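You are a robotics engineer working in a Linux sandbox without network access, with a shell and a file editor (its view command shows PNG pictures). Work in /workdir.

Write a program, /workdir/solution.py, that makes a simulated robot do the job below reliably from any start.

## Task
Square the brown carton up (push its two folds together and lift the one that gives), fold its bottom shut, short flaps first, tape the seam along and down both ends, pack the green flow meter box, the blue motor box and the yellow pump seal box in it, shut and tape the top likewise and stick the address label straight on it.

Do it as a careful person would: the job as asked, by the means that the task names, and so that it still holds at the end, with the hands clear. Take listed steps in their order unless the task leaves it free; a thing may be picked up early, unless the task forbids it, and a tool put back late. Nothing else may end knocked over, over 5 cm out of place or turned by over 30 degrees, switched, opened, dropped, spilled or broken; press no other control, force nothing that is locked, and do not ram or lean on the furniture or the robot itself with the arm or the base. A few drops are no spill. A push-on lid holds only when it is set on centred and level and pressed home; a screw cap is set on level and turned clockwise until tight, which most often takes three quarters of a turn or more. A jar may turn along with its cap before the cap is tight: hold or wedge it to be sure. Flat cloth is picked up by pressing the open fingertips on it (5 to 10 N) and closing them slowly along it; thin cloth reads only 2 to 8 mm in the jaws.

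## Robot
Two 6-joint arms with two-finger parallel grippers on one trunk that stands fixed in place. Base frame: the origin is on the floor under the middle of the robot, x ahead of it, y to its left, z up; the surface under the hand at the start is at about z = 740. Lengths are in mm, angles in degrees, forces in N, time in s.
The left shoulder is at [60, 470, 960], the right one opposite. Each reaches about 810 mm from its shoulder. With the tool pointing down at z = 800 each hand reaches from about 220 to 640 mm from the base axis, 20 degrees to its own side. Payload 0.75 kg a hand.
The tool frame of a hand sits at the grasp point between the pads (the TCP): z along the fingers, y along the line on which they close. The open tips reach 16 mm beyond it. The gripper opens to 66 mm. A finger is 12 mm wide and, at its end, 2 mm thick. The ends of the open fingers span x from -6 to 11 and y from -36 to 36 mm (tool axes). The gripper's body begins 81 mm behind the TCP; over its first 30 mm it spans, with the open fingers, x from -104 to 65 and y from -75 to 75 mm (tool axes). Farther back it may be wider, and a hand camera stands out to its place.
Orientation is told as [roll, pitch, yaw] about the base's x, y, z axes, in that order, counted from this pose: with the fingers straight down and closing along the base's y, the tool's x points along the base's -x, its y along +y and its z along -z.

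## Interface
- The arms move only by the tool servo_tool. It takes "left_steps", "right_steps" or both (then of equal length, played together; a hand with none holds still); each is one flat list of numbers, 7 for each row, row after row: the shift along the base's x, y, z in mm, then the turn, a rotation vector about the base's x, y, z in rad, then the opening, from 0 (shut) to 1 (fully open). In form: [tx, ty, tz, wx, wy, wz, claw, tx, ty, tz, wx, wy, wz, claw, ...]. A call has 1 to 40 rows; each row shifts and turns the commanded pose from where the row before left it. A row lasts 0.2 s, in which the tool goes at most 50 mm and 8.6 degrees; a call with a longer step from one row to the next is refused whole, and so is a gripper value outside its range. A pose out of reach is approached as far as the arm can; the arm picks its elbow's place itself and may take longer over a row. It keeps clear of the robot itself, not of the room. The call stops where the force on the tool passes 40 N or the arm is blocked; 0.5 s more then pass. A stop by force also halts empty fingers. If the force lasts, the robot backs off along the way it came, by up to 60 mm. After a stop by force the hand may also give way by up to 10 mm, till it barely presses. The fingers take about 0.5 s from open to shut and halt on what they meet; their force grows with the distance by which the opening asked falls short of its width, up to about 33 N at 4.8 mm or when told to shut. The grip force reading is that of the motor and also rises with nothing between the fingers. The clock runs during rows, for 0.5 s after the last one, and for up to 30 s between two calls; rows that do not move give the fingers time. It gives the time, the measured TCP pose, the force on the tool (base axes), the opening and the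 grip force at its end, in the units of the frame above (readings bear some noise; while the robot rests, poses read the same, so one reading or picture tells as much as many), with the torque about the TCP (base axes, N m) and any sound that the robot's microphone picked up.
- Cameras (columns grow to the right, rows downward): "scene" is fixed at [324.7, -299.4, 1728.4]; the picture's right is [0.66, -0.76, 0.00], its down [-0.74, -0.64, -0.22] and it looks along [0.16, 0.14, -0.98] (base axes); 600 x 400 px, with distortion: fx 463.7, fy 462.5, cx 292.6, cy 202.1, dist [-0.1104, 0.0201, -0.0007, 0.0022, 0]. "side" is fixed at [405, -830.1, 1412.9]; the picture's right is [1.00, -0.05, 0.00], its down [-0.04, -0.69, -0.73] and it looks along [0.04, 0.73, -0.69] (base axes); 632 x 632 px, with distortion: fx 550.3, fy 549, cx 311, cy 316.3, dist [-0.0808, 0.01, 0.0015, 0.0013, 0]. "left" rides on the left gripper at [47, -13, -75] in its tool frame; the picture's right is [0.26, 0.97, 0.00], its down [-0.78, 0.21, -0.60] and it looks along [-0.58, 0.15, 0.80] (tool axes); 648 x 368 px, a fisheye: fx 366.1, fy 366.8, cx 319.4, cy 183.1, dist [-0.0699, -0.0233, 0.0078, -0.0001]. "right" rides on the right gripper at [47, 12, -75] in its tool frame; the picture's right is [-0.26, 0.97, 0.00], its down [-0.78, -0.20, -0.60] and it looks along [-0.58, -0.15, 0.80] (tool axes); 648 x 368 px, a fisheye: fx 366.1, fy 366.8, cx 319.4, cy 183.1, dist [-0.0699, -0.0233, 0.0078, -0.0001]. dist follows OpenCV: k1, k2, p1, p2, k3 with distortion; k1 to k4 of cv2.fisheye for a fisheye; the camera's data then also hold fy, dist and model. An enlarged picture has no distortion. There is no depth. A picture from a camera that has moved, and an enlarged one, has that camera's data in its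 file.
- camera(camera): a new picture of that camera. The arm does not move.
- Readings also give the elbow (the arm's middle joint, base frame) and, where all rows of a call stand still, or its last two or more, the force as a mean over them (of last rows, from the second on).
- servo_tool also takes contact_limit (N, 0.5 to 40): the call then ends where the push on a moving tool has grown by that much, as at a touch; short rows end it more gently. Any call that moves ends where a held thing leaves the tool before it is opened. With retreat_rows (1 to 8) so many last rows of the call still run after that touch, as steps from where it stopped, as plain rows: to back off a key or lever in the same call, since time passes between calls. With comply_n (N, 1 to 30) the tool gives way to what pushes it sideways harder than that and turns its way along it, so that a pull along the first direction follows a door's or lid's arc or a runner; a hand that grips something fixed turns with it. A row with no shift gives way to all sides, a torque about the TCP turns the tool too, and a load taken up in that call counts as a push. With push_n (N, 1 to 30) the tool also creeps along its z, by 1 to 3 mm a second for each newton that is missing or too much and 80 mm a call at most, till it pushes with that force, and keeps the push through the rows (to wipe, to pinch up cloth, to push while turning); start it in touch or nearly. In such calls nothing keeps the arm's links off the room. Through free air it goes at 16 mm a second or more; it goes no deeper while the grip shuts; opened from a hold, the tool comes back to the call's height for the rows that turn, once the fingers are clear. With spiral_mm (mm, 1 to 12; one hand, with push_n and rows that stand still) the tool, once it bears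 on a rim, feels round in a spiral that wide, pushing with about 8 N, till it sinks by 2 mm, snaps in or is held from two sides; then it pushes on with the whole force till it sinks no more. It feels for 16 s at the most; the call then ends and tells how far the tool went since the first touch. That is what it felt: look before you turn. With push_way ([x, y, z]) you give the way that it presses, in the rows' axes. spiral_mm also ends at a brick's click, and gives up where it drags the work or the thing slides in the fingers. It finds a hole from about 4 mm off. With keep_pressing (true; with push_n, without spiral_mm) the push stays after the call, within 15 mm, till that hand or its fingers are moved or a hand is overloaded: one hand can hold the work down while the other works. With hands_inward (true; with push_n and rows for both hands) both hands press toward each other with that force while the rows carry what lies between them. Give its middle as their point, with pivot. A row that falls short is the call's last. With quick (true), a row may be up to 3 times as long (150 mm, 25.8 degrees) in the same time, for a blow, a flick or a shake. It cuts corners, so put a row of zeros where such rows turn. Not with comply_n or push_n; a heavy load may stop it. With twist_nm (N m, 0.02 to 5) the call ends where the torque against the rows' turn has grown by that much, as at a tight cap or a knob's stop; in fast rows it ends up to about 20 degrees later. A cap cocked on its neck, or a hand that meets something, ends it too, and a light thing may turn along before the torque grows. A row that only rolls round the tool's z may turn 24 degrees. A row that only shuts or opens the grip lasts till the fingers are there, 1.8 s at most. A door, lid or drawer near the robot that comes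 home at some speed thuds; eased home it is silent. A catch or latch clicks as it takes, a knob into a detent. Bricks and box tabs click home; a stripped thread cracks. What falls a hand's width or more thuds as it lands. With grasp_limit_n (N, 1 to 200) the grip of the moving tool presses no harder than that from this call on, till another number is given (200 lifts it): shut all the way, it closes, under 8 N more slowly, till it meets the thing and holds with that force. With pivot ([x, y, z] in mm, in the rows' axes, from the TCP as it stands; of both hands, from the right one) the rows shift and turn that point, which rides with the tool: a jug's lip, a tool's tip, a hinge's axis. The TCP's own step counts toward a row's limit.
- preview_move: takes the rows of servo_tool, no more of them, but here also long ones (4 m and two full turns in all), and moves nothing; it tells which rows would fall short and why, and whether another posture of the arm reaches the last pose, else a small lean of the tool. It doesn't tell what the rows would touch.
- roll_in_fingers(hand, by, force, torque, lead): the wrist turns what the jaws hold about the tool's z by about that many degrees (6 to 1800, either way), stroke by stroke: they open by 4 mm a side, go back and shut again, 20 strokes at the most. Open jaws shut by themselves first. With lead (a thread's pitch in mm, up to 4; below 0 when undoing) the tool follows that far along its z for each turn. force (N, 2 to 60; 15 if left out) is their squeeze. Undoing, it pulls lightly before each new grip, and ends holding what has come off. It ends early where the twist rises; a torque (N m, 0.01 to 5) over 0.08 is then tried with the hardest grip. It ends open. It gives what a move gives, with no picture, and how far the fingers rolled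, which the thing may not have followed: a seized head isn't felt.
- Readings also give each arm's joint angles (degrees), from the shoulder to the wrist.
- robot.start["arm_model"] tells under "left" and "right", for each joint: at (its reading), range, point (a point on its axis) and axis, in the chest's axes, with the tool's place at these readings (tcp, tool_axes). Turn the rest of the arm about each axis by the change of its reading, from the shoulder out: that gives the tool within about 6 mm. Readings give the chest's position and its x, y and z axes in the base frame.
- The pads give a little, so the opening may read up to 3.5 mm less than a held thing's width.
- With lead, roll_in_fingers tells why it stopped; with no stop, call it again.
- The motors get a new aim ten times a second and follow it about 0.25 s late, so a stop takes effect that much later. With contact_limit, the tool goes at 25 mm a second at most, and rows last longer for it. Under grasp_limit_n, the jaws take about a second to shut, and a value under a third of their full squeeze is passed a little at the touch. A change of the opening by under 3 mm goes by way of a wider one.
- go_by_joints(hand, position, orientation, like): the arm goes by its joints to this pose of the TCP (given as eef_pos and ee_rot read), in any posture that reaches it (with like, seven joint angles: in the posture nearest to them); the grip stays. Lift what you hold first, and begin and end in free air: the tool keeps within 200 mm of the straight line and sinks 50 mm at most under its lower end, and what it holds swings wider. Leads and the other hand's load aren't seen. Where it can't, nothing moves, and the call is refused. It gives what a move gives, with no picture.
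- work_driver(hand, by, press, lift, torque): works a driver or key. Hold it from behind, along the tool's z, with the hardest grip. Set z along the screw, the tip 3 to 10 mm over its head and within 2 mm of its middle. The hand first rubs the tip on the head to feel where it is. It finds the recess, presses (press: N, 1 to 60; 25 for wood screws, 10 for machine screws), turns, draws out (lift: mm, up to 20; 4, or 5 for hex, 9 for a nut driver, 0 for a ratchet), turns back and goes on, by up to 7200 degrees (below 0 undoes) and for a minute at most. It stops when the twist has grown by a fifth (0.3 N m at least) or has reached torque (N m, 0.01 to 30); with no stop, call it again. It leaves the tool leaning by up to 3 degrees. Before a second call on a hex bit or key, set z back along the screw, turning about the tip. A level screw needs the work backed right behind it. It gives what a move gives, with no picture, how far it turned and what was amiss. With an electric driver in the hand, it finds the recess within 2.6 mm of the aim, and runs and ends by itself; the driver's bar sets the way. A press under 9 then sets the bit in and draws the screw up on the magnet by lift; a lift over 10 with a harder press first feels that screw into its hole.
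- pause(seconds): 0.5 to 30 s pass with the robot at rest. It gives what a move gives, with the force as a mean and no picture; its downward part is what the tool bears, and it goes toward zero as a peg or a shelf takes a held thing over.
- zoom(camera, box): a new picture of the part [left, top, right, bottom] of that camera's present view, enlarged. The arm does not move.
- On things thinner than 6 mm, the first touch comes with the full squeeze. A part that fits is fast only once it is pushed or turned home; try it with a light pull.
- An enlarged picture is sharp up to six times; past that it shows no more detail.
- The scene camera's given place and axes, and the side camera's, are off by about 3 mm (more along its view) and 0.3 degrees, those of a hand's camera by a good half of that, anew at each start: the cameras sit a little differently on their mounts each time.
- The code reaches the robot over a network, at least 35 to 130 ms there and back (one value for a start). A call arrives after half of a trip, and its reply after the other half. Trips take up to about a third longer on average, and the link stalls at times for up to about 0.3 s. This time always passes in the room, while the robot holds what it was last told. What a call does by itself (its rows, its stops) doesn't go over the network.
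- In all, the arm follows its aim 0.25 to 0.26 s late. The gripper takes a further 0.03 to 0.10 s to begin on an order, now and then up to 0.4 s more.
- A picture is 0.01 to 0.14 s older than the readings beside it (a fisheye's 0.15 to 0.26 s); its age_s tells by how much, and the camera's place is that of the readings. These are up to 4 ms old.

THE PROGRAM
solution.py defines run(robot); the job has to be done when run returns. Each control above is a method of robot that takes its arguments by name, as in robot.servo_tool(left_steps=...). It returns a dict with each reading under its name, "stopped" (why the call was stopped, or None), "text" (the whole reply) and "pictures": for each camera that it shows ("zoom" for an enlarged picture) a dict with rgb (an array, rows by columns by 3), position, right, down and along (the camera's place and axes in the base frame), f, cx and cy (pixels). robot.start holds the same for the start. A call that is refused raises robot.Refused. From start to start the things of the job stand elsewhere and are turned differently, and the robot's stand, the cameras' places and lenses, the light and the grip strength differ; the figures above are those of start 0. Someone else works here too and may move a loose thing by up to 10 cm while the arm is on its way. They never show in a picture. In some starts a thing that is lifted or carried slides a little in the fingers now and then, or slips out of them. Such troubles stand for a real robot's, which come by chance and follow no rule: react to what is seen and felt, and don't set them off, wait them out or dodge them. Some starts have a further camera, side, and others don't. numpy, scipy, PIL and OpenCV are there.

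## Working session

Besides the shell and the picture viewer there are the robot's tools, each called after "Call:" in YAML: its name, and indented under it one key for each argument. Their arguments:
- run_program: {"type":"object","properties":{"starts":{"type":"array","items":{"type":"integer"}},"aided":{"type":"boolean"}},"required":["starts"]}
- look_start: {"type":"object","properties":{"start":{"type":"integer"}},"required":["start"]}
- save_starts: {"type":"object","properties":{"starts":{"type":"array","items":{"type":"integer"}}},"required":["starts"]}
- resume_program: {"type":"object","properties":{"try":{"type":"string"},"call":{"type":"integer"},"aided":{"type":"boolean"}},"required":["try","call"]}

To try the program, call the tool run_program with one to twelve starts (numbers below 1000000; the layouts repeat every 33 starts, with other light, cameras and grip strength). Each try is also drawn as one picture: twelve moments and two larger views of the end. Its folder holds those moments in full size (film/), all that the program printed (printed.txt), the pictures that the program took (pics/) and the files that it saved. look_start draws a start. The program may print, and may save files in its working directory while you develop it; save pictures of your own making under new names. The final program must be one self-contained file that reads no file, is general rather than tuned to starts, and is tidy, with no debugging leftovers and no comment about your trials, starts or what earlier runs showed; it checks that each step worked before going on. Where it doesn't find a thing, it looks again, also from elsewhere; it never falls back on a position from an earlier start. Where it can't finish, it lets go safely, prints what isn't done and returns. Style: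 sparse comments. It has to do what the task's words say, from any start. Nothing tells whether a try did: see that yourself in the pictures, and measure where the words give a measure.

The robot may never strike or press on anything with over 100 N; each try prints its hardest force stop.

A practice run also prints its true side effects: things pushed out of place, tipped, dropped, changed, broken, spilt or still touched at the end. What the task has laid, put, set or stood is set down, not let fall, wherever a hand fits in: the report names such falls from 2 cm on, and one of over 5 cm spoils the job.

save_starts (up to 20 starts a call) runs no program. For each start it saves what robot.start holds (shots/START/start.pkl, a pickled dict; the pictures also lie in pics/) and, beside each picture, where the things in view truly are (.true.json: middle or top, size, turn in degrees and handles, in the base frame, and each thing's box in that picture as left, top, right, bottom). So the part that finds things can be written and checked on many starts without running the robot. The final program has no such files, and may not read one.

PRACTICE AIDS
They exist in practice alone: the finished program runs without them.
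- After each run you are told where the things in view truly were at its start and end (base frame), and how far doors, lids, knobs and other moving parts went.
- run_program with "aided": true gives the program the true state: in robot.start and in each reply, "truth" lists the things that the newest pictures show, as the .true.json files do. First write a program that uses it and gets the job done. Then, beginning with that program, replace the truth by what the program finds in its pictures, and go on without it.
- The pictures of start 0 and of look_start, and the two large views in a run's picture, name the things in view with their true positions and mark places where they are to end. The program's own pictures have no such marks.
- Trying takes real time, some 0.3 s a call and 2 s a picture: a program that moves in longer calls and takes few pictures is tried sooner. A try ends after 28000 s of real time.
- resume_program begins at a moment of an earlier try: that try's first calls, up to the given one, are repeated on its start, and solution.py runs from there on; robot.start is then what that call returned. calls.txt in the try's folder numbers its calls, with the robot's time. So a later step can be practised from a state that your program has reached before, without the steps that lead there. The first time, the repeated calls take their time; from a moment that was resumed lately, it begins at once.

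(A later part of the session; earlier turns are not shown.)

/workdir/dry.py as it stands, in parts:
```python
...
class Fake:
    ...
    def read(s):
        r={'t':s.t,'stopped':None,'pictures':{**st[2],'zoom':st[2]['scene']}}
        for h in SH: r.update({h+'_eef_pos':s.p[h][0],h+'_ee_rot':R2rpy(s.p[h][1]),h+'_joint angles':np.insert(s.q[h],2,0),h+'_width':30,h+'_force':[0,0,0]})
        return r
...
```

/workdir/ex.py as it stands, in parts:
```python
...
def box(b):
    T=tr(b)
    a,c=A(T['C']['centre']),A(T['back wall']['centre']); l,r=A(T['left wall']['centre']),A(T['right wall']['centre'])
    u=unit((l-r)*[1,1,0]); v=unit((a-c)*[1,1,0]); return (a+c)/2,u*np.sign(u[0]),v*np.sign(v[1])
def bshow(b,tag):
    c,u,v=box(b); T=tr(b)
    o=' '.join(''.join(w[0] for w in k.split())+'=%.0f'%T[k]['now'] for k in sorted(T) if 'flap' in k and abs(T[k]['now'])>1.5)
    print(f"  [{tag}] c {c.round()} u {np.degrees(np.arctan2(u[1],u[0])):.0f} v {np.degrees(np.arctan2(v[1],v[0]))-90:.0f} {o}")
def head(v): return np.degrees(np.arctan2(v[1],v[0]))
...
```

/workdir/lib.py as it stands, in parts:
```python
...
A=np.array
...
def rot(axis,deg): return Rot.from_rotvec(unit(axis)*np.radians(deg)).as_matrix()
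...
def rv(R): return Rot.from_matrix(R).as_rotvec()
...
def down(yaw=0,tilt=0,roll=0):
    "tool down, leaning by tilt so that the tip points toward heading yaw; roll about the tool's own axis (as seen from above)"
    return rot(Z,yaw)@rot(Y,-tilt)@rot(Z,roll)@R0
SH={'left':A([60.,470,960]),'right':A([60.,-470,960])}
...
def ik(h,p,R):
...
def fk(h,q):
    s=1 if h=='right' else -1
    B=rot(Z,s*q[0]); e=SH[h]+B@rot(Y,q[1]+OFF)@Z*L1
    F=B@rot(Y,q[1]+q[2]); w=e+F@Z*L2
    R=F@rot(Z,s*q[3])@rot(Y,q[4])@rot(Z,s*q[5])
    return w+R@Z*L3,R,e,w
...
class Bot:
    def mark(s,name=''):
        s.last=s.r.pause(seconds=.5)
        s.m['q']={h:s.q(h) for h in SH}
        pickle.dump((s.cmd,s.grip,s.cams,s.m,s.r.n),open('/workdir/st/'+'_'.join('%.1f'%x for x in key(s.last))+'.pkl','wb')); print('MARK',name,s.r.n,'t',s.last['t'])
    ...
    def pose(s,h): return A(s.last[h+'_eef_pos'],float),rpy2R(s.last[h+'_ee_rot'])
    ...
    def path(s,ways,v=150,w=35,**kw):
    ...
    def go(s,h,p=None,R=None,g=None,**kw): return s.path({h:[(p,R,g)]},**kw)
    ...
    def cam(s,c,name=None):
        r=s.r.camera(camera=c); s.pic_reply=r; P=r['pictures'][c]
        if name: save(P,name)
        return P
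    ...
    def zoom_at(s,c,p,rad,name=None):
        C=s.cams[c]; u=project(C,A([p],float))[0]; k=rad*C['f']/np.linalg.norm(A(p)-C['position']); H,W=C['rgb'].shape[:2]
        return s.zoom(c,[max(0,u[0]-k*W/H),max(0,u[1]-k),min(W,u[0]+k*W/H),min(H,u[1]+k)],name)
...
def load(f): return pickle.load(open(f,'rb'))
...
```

View /workdir/v/s.png

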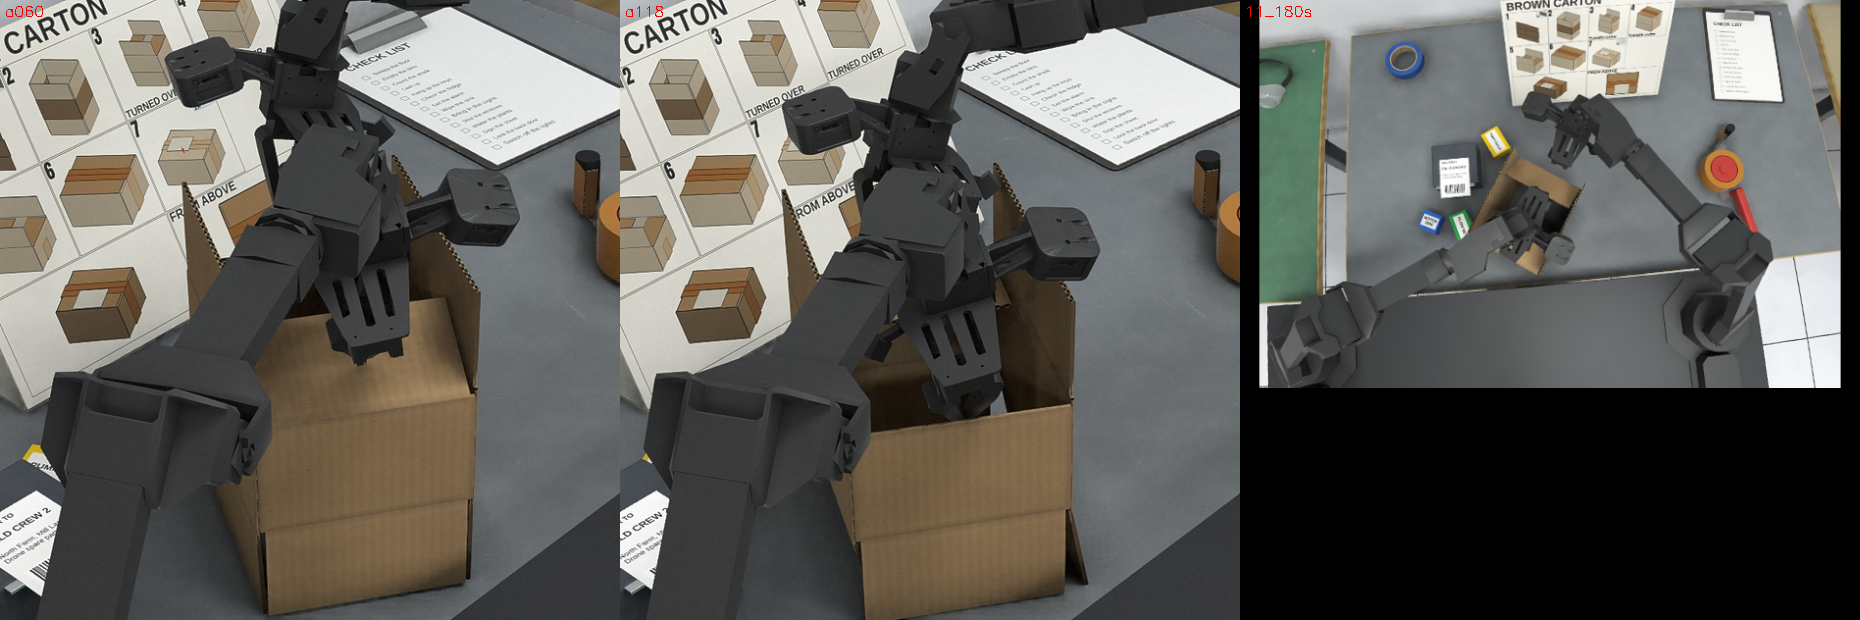

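```bash
cd /workdir
cat >> ex.py <<'E'
def shortway(c,u,th,gap=3,up=0,r=None,ff=17):
    v=np.cross(Z,u); out={}; a=np.radians(th); r=r or np.interp(th,[0,90,140],[64,56,38])
    for h,e,s,lean in (('left',u,-1,np.interp(th,[0,90,120],[25,25,15])),('right',-u,1,np.interp(th,[0,60,110],[-5,5,15]))):
        R=rot(np.cross(e,Z),lean)@down(head(v*s),14)
        tip=c-e*105+Z*(47.2+up)+v*s*12+r*(e*np.sin(a)+Z*np.cos(a))+gap*(Z*np.sin(a)-e*np.cos(a))+e*ff*np.cos(a)*min(1,th/20)
        out[h]=(tip-16*R[:,2],R,0.)
    return out
def longway(c,u,th,gap=3,up=0,ff=20):
    v=np.cross(Z,u); out={}; a=np.radians(th); r=np.interp(th,[0,90],[64,52])
    for h,e,hd in (('left',-v,-80),('right',v,60)):
        R=down(hd,45)
        tip=c-e*80+Z*(50.5+up)+r*(e*np.sin(a)+Z*np.cos(a))+gap*(Z*np.sin(a)-e*np.cos(a))+e*ff*np.cos(a)*min(1,th/20)
        out[h]=(tip-16*R[:,2],R,0.)
    return out
def seq(*ds): return {h:[d[h] for d in ds] for h in ds[0]}
E
cat > solution.py <<'E'
import sys; sys.path.insert(0,'/workdir')
from ex import *
def run(robot):
    b=Bot(robot); b.cam('scene'); b.last=b.r.pause(seconds=.5)
    def pic(n): b.zoom_at('side',[400,-120,930],230,n)
    def errs(): print('       e',*[(b.pose(h)[0]-b.cmd[h][0]).round() for h in SH])
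    c,u,v=box(b); bshow(b,'start')
    b.go('right',b.cmd['right'][0]+[40,-60,10],g=0.)
    b.path(seq(shortway(c,u,0,30,45),shortway(c,u,0,22)))
    for th in (0,30,60,90,115,130,140):
        b.path(seq(shortway(c,u,th)),v=70); bshow(b,th); errs()
        if th in(140,): pic('a%03d'%th)
    b.mark('held')
    for t in (0,8):
        if t: b.path(seq(*[shortway(c,u,x) for x in (90,115,140)]),v=100); b.last=b.r.pause(seconds=t); bshow(b,'held%d'%t)
        b.path(seq(shortway(c,u,115),shortway(c,u,90,35)),v=100); bshow(b,'rest'); b.last=b.r.pause(seconds=3); bshow(b,'rest+3')
    b.path(seq(shortway(c,u,90,125,r=30)))
    b.mark('short')
    c,u,v=box(b)
    b.path(seq(longway(c,u,0,50,60),longway(c,u,0,22)))
    for th in (0,20,40,60,80,95):
        ok=b.path(seq(longway(c,u,th)),v=70); bshow(b,th); errs()
        if not ok: break
    pic('b')
    b.mark('long')
E
./py dry.py 83.8 402 -124 871 -29 2>&1 | tail -4
```

```text
       e [-0.  0. -0.] [-0. -0.  0.]
       e [-0.  0. -0.] [-0. -0.  0.]
mark long t 112 [ 52.  41.  64.  32.  39. -47.] [ 37.   3. 125.  60.  19. -75.]
dry ok
```

Call:
resume_program:
  try: "033_start5"
  call: 53
  aided: true

```text
start 5: the program ran to its end; ended at 134 s after 30 calls; force stops 0; side effects: pk carton back bottom is still touched; pk carton front bottom is still touched; picture: runs/035_start5/film.png
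truly, at the start (base frame, mm): brown carton middle [380.0, -180.0, 742.0], turned -90.0 degrees; green flow meter box middle [337.0, 102.0, 759.0], turned -162.0 degrees; brown carton inside top [335.0, -180.0, 823.0], turned -90.0 degrees; blue motor box middle [365.0, 189.0, 760.0], turned -115.0 degrees; yellow pump seal box middle [535.0, -29.0, 754.0], turned -147.0 degrees; address label middle [468.0, 110.0, 815.0], turned -90.0 degrees; brown carton back wall middle [380.0, -340.0, 751.0], turned to 178.0 degrees (shut 90.0, open 0.0); brown carton back top flap middle [471.0, -340.0, 751.0], turned to 0.0 degrees (shut 90.0, open 0.0); brown carton back bottom flap middle [289.0, -340.0, 751.0], turned to 0.0 degrees (shut 90.0, open 0.0); label feeder middle [501.0, 110.0, 777.0], turned -90.0 degrees; brown carton left wall middle [380.0, -155.0, 748.0], turned to 2.0 degrees (shut 90.0, open 0.0); brown carton front top flap middle [471.0, -180.0, 742.0], turned to 0.0 degrees (shut 90.0, open 0.0); brown carton left top flap middle [467.0, -155.0, 748.0], turned to 0.0 degrees (shut 90.0, open 0.0); brown carton front bottom flap middle [289.0, -180.0, 742.0], turned to 0.0 degrees (shut 90.0, open 0.0); brown carton left bottom flap middle [293.0, -155.0, 748.0], turned to 0.0 degrees (shut 90.0, open 0.0); red tape gun middle [399.0, -616.0, 769.0], turned 10.0 degrees
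truly, at the end (base frame, mm): brown carton middle [437.0, -75.0, 871.0], turned 133.0 degrees; green flow meter box middle [337.0, 102.0, 759.0], turned -162.0 degrees; brown carton inside top [377.0, -131.0, 916.0], turned 133.0 degrees; blue motor box middle [365.0, 189.0, 760.0], turned -115.0 degrees; yellow pump seal box middle [573.0, 4.0, 754.0], turned -154.0 degrees; address label middle [468.0, 110.0, 815.0], turned -90.0 degrees; brown carton front bottom flap middle [424.0, -87.0, 958.0], turned to 26.0 degrees (shut 90.0, open 0.0); brown carton back bottom flap middle [352.0, -164.0, 923.0], turned to 88.8 degrees (shut 90.0, open 0.0); brown carton left bottom flap middle [423.0, -183.0, 918.0], turned to 89.7 degrees (shut 90.0, open 0.0); brown carton right bottom flap middle [336.0, -84.0, 918.0], turned to 89.6 degrees (shut 90.0, open 0.0); brown carton back wall middle [322.0, -191.0, 871.0], turned to 87.7 degrees (shut 90.0, open 0.0); brown carton left wall middle [452.0, -212.0, 871.0], turned to 92.3 degrees (shut 90.0, open 0.0); brown carton right wall middle [307.0, -55.0, 871.0], turned to 92.3 degrees (shut 90.0, open 0.0); brown carton back top flap middle [325.0, -188.0, 780.0], turned to 6.2 degrees (shut 90.0, open 0.0); brown carton front top flap middle [441.0, -72.0, 780.0], turned to -7.9 degrees (shut 90.0, open 0.0); brown carton left top flap middle [452.0, -211.0, 784.0], turned to 1.1 degrees (shut 90.0, open 0.0)
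truly, parts that move: brown carton back wall turns from 90 (shut) to 0 (open) degrees: 178 at the start, 87.7 to 178 on the way, 87.7 at the end; brown carton back top flap turns from 90 (shut) to 0 (open) degrees: 0 at the start, -5.6 to 6.7 on the way, 6.2 at the end; brown carton back bottom flap turns from 90 (shut) to 0 (open) degrees: 0 at the start, -0.5 to 88.8 on the way, 88.8 at the end; brown carton left wall turns from 90 (shut) to 0 (open) degrees: 2 at the start, 2 to 92.3 on the way, 92.3 at the end; brown carton front top flap turns from 90 (shut) to 0 (open) degrees: 0 at the start, -7.9 to 9.2 on the way, -7.9 at the end; brown carton left top flap turns from 90 (shut) to 0 (open) degrees: 0 at the start, 0 to 1.2 on the way, 1.1 at the end; brown carton front bottom flap turns from 90 (shut) to 0 (open) degrees: 0 at the start, 0 to 26 on the way, 26 at the end; brown carton left bottom flap turns from 90 (shut) to 0 (open) degrees: 0 at the start, 0 to 135.2 on the way, 89.7 at the end
state mismatch 0.6000000000000512
  [start] c [ 402. -124.  871.] u -29 v -32 
  [0] c [ 400. -124.  872.] u -29 v -33 lbf=4 rbf=3
       e [-3. -1. -6.] [  7.  -2. -12.]
  [30] c [ 395. -134.  871.] u -26 v -28 btf=2 lbf=23 rbf=38
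       e [-22.  -9.  -9.] [ 20. -17.  -8.]
  [60] c [ 396. -132.  871.] u -26 v -28 lbf=48 rbf=64
       e [-19.  -8.  -5.] [ 17. -14.   2.]
  [90] c [ 396. -125.  871.] u -25 v -27 lbf=78 rbf=93
       e [-7. -8. -4.] [ 5. -0.  8.]
  [115] c [ 397. -120.  871.] u -27 v -28 lbf=109 rbf=110
       e [ 6. -1.  2.] [-12.  11.   1.]
  [130] c [ 396. -122.  871.] u -28 v -28 lbf=127 rbf=136
       e [  9.   1. -11.] [-9. 10.  2.]
  [140] c [ 398. -120.  871.] u -28 v -28 lbf=135 rbf=142
       e [ 15.   2. -12.] [-14.  14.   1.]
MARK held 66 t 99.3
  [rest] c [ 398. -124.  871.] u -28 v -29 btf=2 lbf=74 rbf=83
  [rest+3] c [ 398. -124.  871.] u -28 v -29 btf=2 lbf=74 rbf=80
  [held8] c [ 398. -118.  871.] u -29 v -30 lbf=135 rbf=140
  [rest] c [ 397. -122.  871.] u -29 v -31 btf=2 lbf=81 rbf=85
  [rest+3] c [ 397. -122.  871.] u -29 v -31 btf=2 lbf=81 rbf=84
MARK short 74 t 123.1
  [0] c [ 396. -124.  872.] u -28 v -30 btf=2 lbf=81 rbf=84
       e [ 3.  3. -7.] [-0. -3. -1.]
  [20] c [ 402. -117.  872.] u -28 v -29 bbf=23 fbf=13 ftf=5 lbf=81 rbf=85
       e [37. 26. -5.] [ 1. -9. -1.]
  [40] c [ 414. -110.  871.] u -32 v -33 bbf=25 btf=-4 fbf=14 ftf=7 lbf=82 rbf=85
       e [59. 41.  6.] [  4. -10.  10.]
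  [60] c [ 422. -106.  871.] u -35 v -36 bbf=28 btf=-6 fbf=15 ftf=9 lbf=82 rbf=86
       e [72. 46. 20.] [ 7. -8. 23.]
  [80] c [ 415. -116.  871.] u -35 v -37 bbf=48 btf=2 fbf=8 lbf=85 rbf=89
       e [71. 42. 23.] [10. -1. 30.]
  [95] c [ 390. -132.  871.] u -43 v -41 bbf=88 btf=7 fbf=21 ftf=-7 lbf=90 rbf=90
       e [40. 14. 32.] [ 2.  2. 10.]
MARK long 83 t 133.6
```

```bash
cd /workdir
cat > fitk.py <<'E'
from lib import *
import glob
D=[]
for f in glob.glob('runs/03*/log.pkl'):
    with open(f,'rb') as g:
        while 1:
            try: D.append(pickle.load(g))
            except EOFError: break
def jac(h,q):
    p,R,_,_=fk(h,q); J=[]
    for i in range(6):
        d=q.copy(); d[i]+=.01; p2,R2,_,_=fk(h,d); J.append(np.r_[(p2-p)/1000,rv(R2@R.T)]/np.radians(.01))
    return A(J).T
dq=[];tau=[]
for h,cmd,pose,q,F,T,g in D:
    S=ik(h,*cmd)
    if not S: continue
    d=min((((q-s)+180)%360-180 for s in S),key=lambda d:np.abs(d).sum())
    dq.append(np.radians(d)); tau.append(jac(h,q).T@np.r_[F,T])
dq=A(dq);tau=A(tau); print(len(dq))
for i in range(6):
    k=np.polyfit(dq[:,i],tau[:,i],1); r=tau[:,i]-np.polyval(k,dq[:,i])
    print(i,'k',k,'res',r.std().round(2),'dq range deg',np.degrees(dq[:,i]).min().round(1),np.degrees(dq[:,i]).max().round(1),'tau',tau[:,i].min().round(1),tau[:,i].max().round(1))
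import matplotlib
E
./py fitk.py 2>&1 | tail -8; python3 - <<'E'
import sys; sys.path.insert(0,'/workdir')
exec(open('/workdir/fitk.py').read().replace('import matplotlib','').replace("runs/03","/workdir/runs/03").split("for i in range(6):\n    k=")[0])
im=np.full((600,1200,3),255,np.uint8)
for i in range(6):
    ox,oy=200+400*(i%3),150+300*(i//3); sx=190/np.abs(dq[:,i]).max(); sy=140/np.abs(tau[:,i]).max()
    cv2.line(im,(ox-190,oy),(ox+190,oy),(200,200,200)); cv2.line(im,(ox,oy-140),(ox,oy+140),(200,200,200))
    for a,t in zip(dq[:,i],tau[:,i]): cv2.circle(im,(int(ox+a*sx),int(oy-t*sy)),2,(0,0,200),-1)
    cv2.putText(im,'q%d %.1fdeg %.1fNm'%(i,np.degrees(np.abs(dq[:,i]).max()),np.abs(tau[:,i]).max()),(ox-190,oy-125),0,.5,(0,0,0))
cv2.imwrite('/workdir/v/s.png',im)
E
```

```text
2 k [29.07  0.51] res 3.65 dq range deg -10.7 1.2 tau -11.8 5.8
3 k [28.13 -0.33] res 0.62 dq range deg -1.8 3.7 tau -1.8 3.0
4 k [20.26 -0.59] res 2.15 dq range deg -1.9 7.2 tau -4.5 4.6
5 k [6.48 0.11] res 0.16 dq range deg -3.2 2.8 tau -0.4 1.2
Traceback (most recent call last):
  File "/workdir/fitk.py", line 24, in <module>
    import matplotlib
ModuleNotFoundError: No module named 'matplotlib'
89
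```

View /workdir/v/s.png

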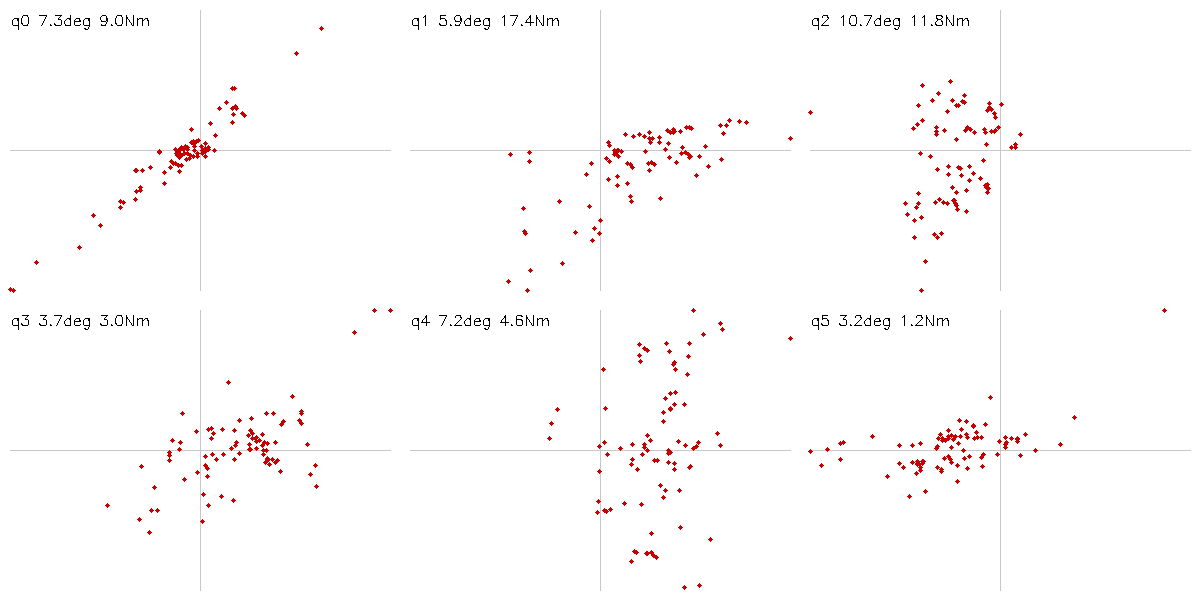

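```bash
cd /workdir
cat >> lib.py <<'E'
KJ=A([70.,250,180,28,45,6.5])
def push(h,p,R,F,g=None):
    "pose to command so that the soft arm rests at p, R while it exerts F"
    S=ik(h,p,R)
    if not S: raise RuntimeError(f'unreachable {h} {p.round()}')
    q=S[0]; p0,Rq=fk(h,q)[:2]; J=A([fk(h,q+d)[0]-p0 for d in np.eye(6)*.01])/np.radians(.01)/1000
    p1,R1=fk(h,q+np.degrees(J@A(F,float)/KJ))[:2]
    return p+p1-p0,R1@Rq.T@R,g
E
cat >> ex.py <<'E'
def longway(c,u,th,gap=3,up=0,f=6.5):
    v=np.cross(Z,u); out={}; a=np.radians(th); r=np.interp(th,[0,90],[62,52])
    for h,e,hd in (('left',-v,-80),('right',v,60)):
        R=down(hd,45); n=e*np.cos(a)-Z*np.sin(a)
        tip=c-e*80+Z*(50.5+up)+r*(e*np.sin(a)+Z*np.cos(a))-gap*n
        out[h]=push(h,tip-16*R[:,2],R,n*f*min(1,th/20),0.)
    return out
E
cat > solution.py <<'E'
import sys; sys.path.insert(0,'/workdir')
from ex import *
def run(robot):
    b=Bot(robot); b.cam('scene'); b.last=b.r.pause(seconds=.5)
    def pic(n): b.zoom_at('side',[400,-120,930],230,n)
    def errs(): print('       e',*[(b.pose(h)[0]-b.cmd[h][0]).round() for h in SH])
    c,u=A([402,-124,871.]),rot(Z,-29)@X
    for i,t in enumerate((25,30)):
        if i: b.path(seq(*[shortway(c,u,x) for x in (90,115,140,150)]),v=100)
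        b.last=b.r.pause(seconds=t); bshow(b,'held%d'%t)
        b.path(seq(shortway(c,u,115),shortway(c,u,90,35)),v=100); bshow(b,'rest'); b.last=b.r.pause(seconds=3); bshow(b,'rest+3')
    b.path(seq(shortway(c,u,90,125,r=30)))
    b.mark('short')
    c,u,v=box(b)
    b.path(seq(longway(c,u,0,50,60),longway(c,u,0,22)))
    for th in (0,20,40,60,80,92):
        ok=b.path(seq(longway(c,u,th)),v=70); bshow(b,th); errs()
        if not ok: break
    pic('b')
    b.mark('long')
E
./py dry.py 99.3 402 -124 871 -29 2>&1 | tail -2
```

```text
mark long t 115 [ 52.  42.  64.  31.  40. -46.] [ 37.   4. 125.  58.  19. -74.]
dry ok
```

Call:
resume_program:
  try: "035_start5"
  call: 66
  aided: true

```text
start 5: the program ran to its end; ended at 183 s after 20 calls; force stops 0; side effects: pk carton back bottom is still touched; picture: runs/036_start5/film.png
truly, at the start (base frame, mm): brown carton middle [380.0, -180.0, 742.0], turned -90.0 degrees; green flow meter box middle [337.0, 102.0, 759.0], turned -162.0 degrees; brown carton inside top [335.0, -180.0, 823.0], turned -90.0 degrees; blue motor box middle [365.0, 189.0, 760.0], turned -115.0 degrees; yellow pump seal box middle [535.0, -29.0, 754.0], turned -147.0 degrees; address label middle [468.0, 110.0, 815.0], turned -90.0 degrees; brown carton back wall middle [380.0, -340.0, 751.0], turned to 178.0 degrees (shut 90.0, open 0.0); brown carton back top flap middle [471.0, -340.0, 751.0], turned to 0.0 degrees (shut 90.0, open 0.0); brown carton back bottom flap middle [289.0, -340.0, 751.0], turned to 0.0 degrees (shut 90.0, open 0.0); label feeder middle [501.0, 110.0, 777.0], turned -90.0 degrees; brown carton left wall middle [380.0, -155.0, 748.0], turned to 2.0 degrees (shut 90.0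, open 0.0); brown carton front top flap middle [471.0, -180.0, 742.0], turned to 0.0 degrees (shut 90.0, open 0.0); brown carton left top flap middle [467.0, -155.0, 748.0], turned to 0.0 degrees (shut 90.0, open 0.0); brown carton front bottom flap middle [289.0, -180.0, 742.0], turned to 0.0 degrees (shut 90.0, open 0.0); brown carton left bottom flap middle [293.0, -155.0, 748.0], turned to 0.0 degrees (shut 90.0, open 0.0); red tape gun middle [399.0, -616.0, 769.0], turned 10.0 degrees
truly, at the end (base frame, mm): brown carton middle [403.0, -110.0, 871.0], turned 154.0 degrees; green flow meter box middle [337.0, 102.0, 759.0], turned -162.0 degrees; brown carton inside top [367.0, -183.0, 916.0], turned 154.0 degrees; blue motor box middle [365.0, 189.0, 760.0], turned -115.0 degrees; yellow pump seal box middle [573.0, 4.0, 754.0], turned -154.0 degrees; address label middle [468.0, 110.0, 815.0], turned -90.0 degrees; brown carton front bottom flap middle [402.0, -112.0, 963.0], turned to 2.4 degrees (shut 90.0, open 0.0); brown carton left bottom flap middle [424.0, -210.0, 919.0], turned to 88.4 degrees (shut 90.0, open 0.0); brown carton back bottom flap middle [342.0, -218.0, 931.0], turned to 77.3 degrees (shut 90.0, open 0.0); brown carton right bottom flap middle [303.0, -154.0, 918.0], turned to 89.4 degrees (shut 90.0, open 0.0); brown carton left wall middle [460.0, -229.0, 871.0], turned to 87.6 degrees (shut 90.0, open 0.0); brown carton back wall middle [325.0, -254.0, 871.0], turned to 92.4 degrees (shut 90.0, open 0.0); brown carton right wall middle [268.0, -135.0, 871.0], turned to 87.6 degrees (shut 90.0, open 0.0); brown carton front top flap middle [403.0, -109.0, 780.0], turned to -1.5 degrees (shut 90.0, open 0.0); brown carton left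 top flap middle [459.0, -229.0, 784.0], turned to 1.1 degrees (shut 90.0, open 0.0); brown carton back top flap middle [327.0, -250.0, 780.0], turned to 6.0 degrees (shut 90.0, open 0.0)
truly, parts that move: brown carton back wall turns from 90 (shut) to 0 (open) degrees: 178 at the start, 89.9 to 178 on the way, 92.4 at the end; brown carton back top flap turns from 90 (shut) to 0 (open) degrees: 0 at the start, -2.5 to 6 on the way, 6 at the end; brown carton back bottom flap turns from 90 (shut) to 0 (open) degrees: 0 at the start, -0.5 to 77.3 on the way, 77.3 at the end; brown carton left wall turns from 90 (shut) to 0 (open) degrees: 2 at the start, 2 to 90.1 on the way, 87.6 at the end; brown carton front top flap turns from 90 (shut) to 0 (open) degrees: 0 at the start, -2 to 1 on the way, -1.5 at the end; brown carton left top flap turns from 90 (shut) to 0 (open) degrees: 0 at the start, 0 to 1.2 on the way, 1.1 at the end; brown carton front bottom flap turns from 90 (shut) to 0 (open) degrees: 0 at the start, 0 to 14.9 on the way, 2.4 at the end; brown carton left bottom flap turns from 90 (shut) to 0 (open) degrees: 0 at the start, 0 to 135.2 on the way, 88.4 at the end
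state mismatch 0.6999999999999886
  [held25] c [ 398. -120.  872.] u -28 v -28 lbf=135 rbf=142
  [rest] c [ 396. -124.  871.] u -28 v -28 btf=2 lbf=82 rbf=86
  [rest+3] c [ 396. -124.  871.] u -28 v -28 btf=2 lbf=82 rbf=86
  [held30] c [ 400. -114.  871.] u -29 v -29 btf=-2 lbf=135 rbf=140
  [rest] c [ 398. -121.  871.] u -28 v -30 btf=2 lbf=82 rbf=86
  [rest+3] c [ 398. -121.  871.] u -28 v -30 btf=2 lbf=82 rbf=86
MARK short 77 t 172.2
  [0] c [ 397. -122.  871.] u -28 v -30 btf=2 lbf=82 rbf=86
       e [ 3.  3. -7.] [-0. -3. -2.]
  [20] c [ 392. -128.  871.] u -28 v -28 bbf=25 btf=4 fbf=15 lbf=82 rbf=86
       e [34. 22. -4.] [ 1. -8. -3.]
  [40] c [ 398. -129.  871.] u -30 v -31 bbf=41 btf=5 fbf=9 lbf=84 rbf=88
       e [52. 34. -1.] [ 5. -7.  4.]
  [60] c [ 388. -144.  871.] u -30 v -32 bbf=73 btf=6 fbf=5 ftf=-2 lbf=88 rbf=89
       e [42. 27. -3.] [ 3. -6.  2.]
  [80] c [ 365. -179.  871.] u -26 v -28 bbf=69 fbf=2 ftf=-2 lbf=88 rbf=89
       e [ 1. -2. -0.] [4. 1. 9.]
  [92] c [ 364. -182.  871.] u -26 v -28 bbf=77 btf=6 fbf=2 ftf=-2 lbf=88 rbf=89
       e [-0. -2. -1.] [ 3.  3. 10.]
MARK long 86 t 182.9
```

```bash
cd /workdir
cat >> ex.py <<'E'
def cradle(c,u,x,z,tilt,F=0):
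    v=np.cross(Z,u); R=rot(u,tilt)@down(head(u),0)
    tip=c-v*(80-x)+Z*(50.5+z); y=R[:,1]*np.sign(R[:,1]@v)
    return push('right',tip-16*R[:,2]-y*33,R,A(F)*np.ones(3),1.)
def leftflap(c,u,th,r,gap=3,up=0,f=6.5,g=0.,du=0):
    v=np.cross(Z,u); a=np.radians(th); e=-v; R=down(-75,48); n=e*np.cos(a)-Z*np.sin(a)
    tip=c-e*80+Z*(50.5+up)+r*(e*np.sin(a)+Z*np.cos(a))-gap*n+u*du
    return push('left',tip-16*R[:,2],R,n*f,g)
E
cat > solution.py <<'E'
import sys; sys.path.insert(0,'/workdir')
from ex import *
def run(robot):
    b=Bot(robot); b.cam('scene'); b.last=b.r.pause(seconds=.5)
    def pic(n): b.zoom_at('side',[400,-120,930],230,n)
    def errs(): print('       e',*[(b.pose(h)[0]-b.cmd[h][0]).round() for h in SH])
    c,u,v=box(b)
    def go(tag,L=None,R=None,**k):
        b.path({h:[w] for h,w in (('left',L),('right',R)) if w},**k); bshow(b,tag); errs()
    b.path({'left':[leftflap(c,u,0,45,50,80,0),leftflap(c,u,0,45,22,0,0)],'right':[cradle(c,u,-50,130,52),cradle(c,u,-22,68,52)]})
    go('load',leftflap(c,u,5,48,f=4),cradle(c,u,5,68,52,v*4),v=60)
    for x,z,t,F in ((25,58,52,v*6),(39,42,52,v*5-Z*3),(44,22,47,v*3-Z*7),(48,2,42,-Z*12)):
        go((x,z),None,cradle(c,u,x,z,t,F),v=60)
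    pic('a')
    for th,r in ((5,64),(20,62),(40,60),(60,57),(80,55),(90,55)):
        go(th,leftflap(c,u,th,r,f=6.5+th/20),v=60)
    pic('b')
    b.mark('long')
E
./py dry.py 172.2 398 -121 871 -28 2>&1 | tail -2
```

```text
mark long t 189 [ 53.  39.  72.  32.  32. -44.] [ 35.   3. 130.  59.  21.  11.]
dry ok
```

Call:
resume_program:
  try: "036_start5"
  call: 77
  aided: true

```text
start 5: the program ran to its end; ended at 192 s after 17 calls; force stops 1, the hardest at 42 N; side effects: pk carton is still touched; pk carton back bottom is still touched; pk carton front bottom is still touched; picture: runs/037_start5/film.png
truly, at the start (base frame, mm): brown carton middle [380.0, -180.0, 742.0], turned -90.0 degrees; green flow meter box middle [337.0, 102.0, 759.0], turned -162.0 degrees; brown carton inside top [335.0, -180.0, 823.0], turned -90.0 degrees; blue motor box middle [365.0, 189.0, 760.0], turned -115.0 degrees; yellow pump seal box middle [535.0, -29.0, 754.0], turned -147.0 degrees; address label middle [468.0, 110.0, 815.0], turned -90.0 degrees; brown carton back wall middle [380.0, -340.0, 751.0], turned to 178.0 degrees (shut 90.0, open 0.0); brown carton back top flap middle [471.0, -340.0, 751.0], turned to 0.0 degrees (shut 90.0, open 0.0); brown carton back bottom flap middle [289.0, -340.0, 751.0], turned to 0.0 degrees (shut 90.0, open 0.0); label feeder middle [501.0, 110.0, 777.0], turned -90.0 degrees; brown carton left wall middle [380.0, -155.0, 748.0], turned to 2.0 degrees (shut 90.0, open 0.0); brown carton front top flap middle [471.0, -180.0, 742.0], turned to 0.0 degrees (shut 90.0, open 0.0); brown carton left top flap middle [467.0, -155.0, 748.0], turned to 0.0 degrees (shut 90.0, open 0.0); brown carton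 front bottom flap middle [289.0, -180.0, 742.0], turned to 0.0 degrees (shut 90.0, open 0.0); brown carton left bottom flap middle [293.0, -155.0, 748.0], turned to 0.0 degrees (shut 90.0, open 0.0); red tape gun middle [399.0, -616.0, 769.0], turned 10.0 degrees
truly, at the end (base frame, mm): brown carton middle [444.0, -45.0, 871.0], turned 153.0 degrees; green flow meter box middle [337.0, 102.0, 759.0], turned -162.0 degrees; brown carton inside top [406.0, -118.0, 916.0], turned 153.0 degrees; blue motor box middle [365.0, 189.0, 760.0], turned -115.0 degrees; yellow pump seal box middle [573.0, 4.0, 754.0], turned -154.0 degrees; address label middle [468.0, 110.0, 815.0], turned -90.0 degrees; brown carton back bottom flap middle [377.0, -166.0, 954.0], turned to 39.1 degrees (shut 90.0, open 0.0); brown carton front bottom flap middle [439.0, -55.0, 961.0], turned to 14.7 degrees (shut 90.0, open 0.0); brown carton back wall middle [365.0, -189.0, 871.0], turned to 91.3 degrees (shut 90.0, open 0.0); brown carton left bottom flap middle [464.0, -147.0, 922.0], turned to 84.6 degrees (shut 90.0, open 0.0); brown carton right bottom flap middle [346.0, -87.0, 920.0], turned to 87.6 degrees (shut 90.0, open 0.0); brown carton left wall middle [500.0, -167.0, 871.0], turned to 88.7 degrees (shut 90.0, open 0.0); brown carton front top flap middle [444.0, -45.0, 780.0], turned to -0.1 degrees (shut 90.0, open 0.0); brown carton right wall middle [310.0, -68.0, 871.0], turned to 88.7 degrees (shut 90.0, open 0.0); brown carton back top flap middle [366.0, -188.0, 780.0], turned to 1.8 degrees (shut 90.0, open 0.0); brown carton left top flap middle [499.0, -166.0, 784.0], turned to 1.1 degrees (shut 90.0, open 0.0)
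truly, parts that move: brown carton back wall turns from 90 (shut) to 0 (open) degrees: 178 at the start, 89.9 to 178 on the way, 91.3 at the end; brown carton back top flap turns from 90 (shut) to 0 (open) degrees: 0 at the start, -7.7 to 2.1 on the way, 1.8 at the end; brown carton back bottom flap turns from 90 (shut) to 0 (open) degrees: 0 at the start, -0.5 to 39.1 on the way, 39.1 at the end; brown carton left wall turns from 90 (shut) to 0 (open) degrees: 2 at the start, 2 to 90.1 on the way, 88.7 at the end; brown carton front top flap turns from 90 (shut) to 0 (open) degrees: 0 at the start, -0.1 to 9.3 on the way, -0.1 at the end; brown carton left top flap turns from 90 (shut) to 0 (open) degrees: 0 at the start, 0 to 1.2 on the way, 1.1 at the end; brown carton front bottom flap turns from 90 (shut) to 0 (open) degrees: 0 at the start, 0 to 17.4 on the way, 14.7 at the end; brown carton left bottom flap turns from 90 (shut) to 0 (open) degrees: 0 at the start, 0 to 135.2 on the way, 84.6 at the end
state mismatch 0.7000000000000313
  [load] c [ 394. -127.  872.] u -27 v -28 bbf=11 fbf=5 lbf=82 rbf=86
       e [17. 13. -7.] [ 1. -5. -2.]
  [(25, 58)] c [ 396. -126.  871.] u -27 v -28 bbf=26 fbf=7 ftf=2 lbf=82 rbf=86
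       e [17. 13. -7.] [ 2. -7. -1.]
  [(39, 42)] c [ 398. -120.  871.] u -27 v -28 bbf=35 btf=-3 fbf=12 ftf=6 lbf=84 rbf=87
       e [20. 15. -7.] [ 4. -2. 14.]
  [(44, 22)] c [ 402. -115.  871.] u -27 v -28 bbf=38 btf=-8 fbf=14 ftf=9 lbf=84 rbf=88
       e [24. 18. -7.] [ 9.  5. 36.]
STOP stopped in row 3 (right hand): the force on the tool passed its limit at 42 N (the readings are from after the stop); the commanded pose is now the measured one
  [(48, 2)] c [ 405. -113.  871.] u -27 v -28 bbf=39 fbf=5 ftf=4 lbf=84 rbf=88
       e [34. 25. -7.] [0. 0. 0.]
  [5] c [ 405. -113.  871.] u -27 v -28 bbf=39 fbf=7 ftf=4 lbf=84 rbf=88
       e [ 43.  34. -19.] [-0. -0. -0.]
  [20] c [ 405. -114.  871.] u -27 v -28 bbf=39 fbf=13 ftf=2 lbf=84 rbf=88
       e [52. 40. -3.] [-0. -0. -0.]
  [40] c [ 404. -114.  871.] u -27 v -28 bbf=39 fbf=16 ftf=2 lbf=85 rbf=88
       e [66. 49.  3.] [-0. -1. -0.]
  [60] c [ 404. -115.  871.] u -27 v -28 bbf=39 fbf=17 lbf=85 rbf=87
       e [73. 51. 11.] [-1. -2. -0.]
  [80] c [ 404. -116.  871.] u -27 v -28 bbf=39 fbf=15 lbf=85 rbf=87
       e [70. 47. 18.] [-1. -3. -0.]
  [90] c [ 405. -117.  871.] u -27 v -28 bbf=39 btf=2 fbf=15 lbf=85 rbf=88
       e [65. 41. 30.] [ 0. -4. -0.]
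MARK long 94 t 191.6
```

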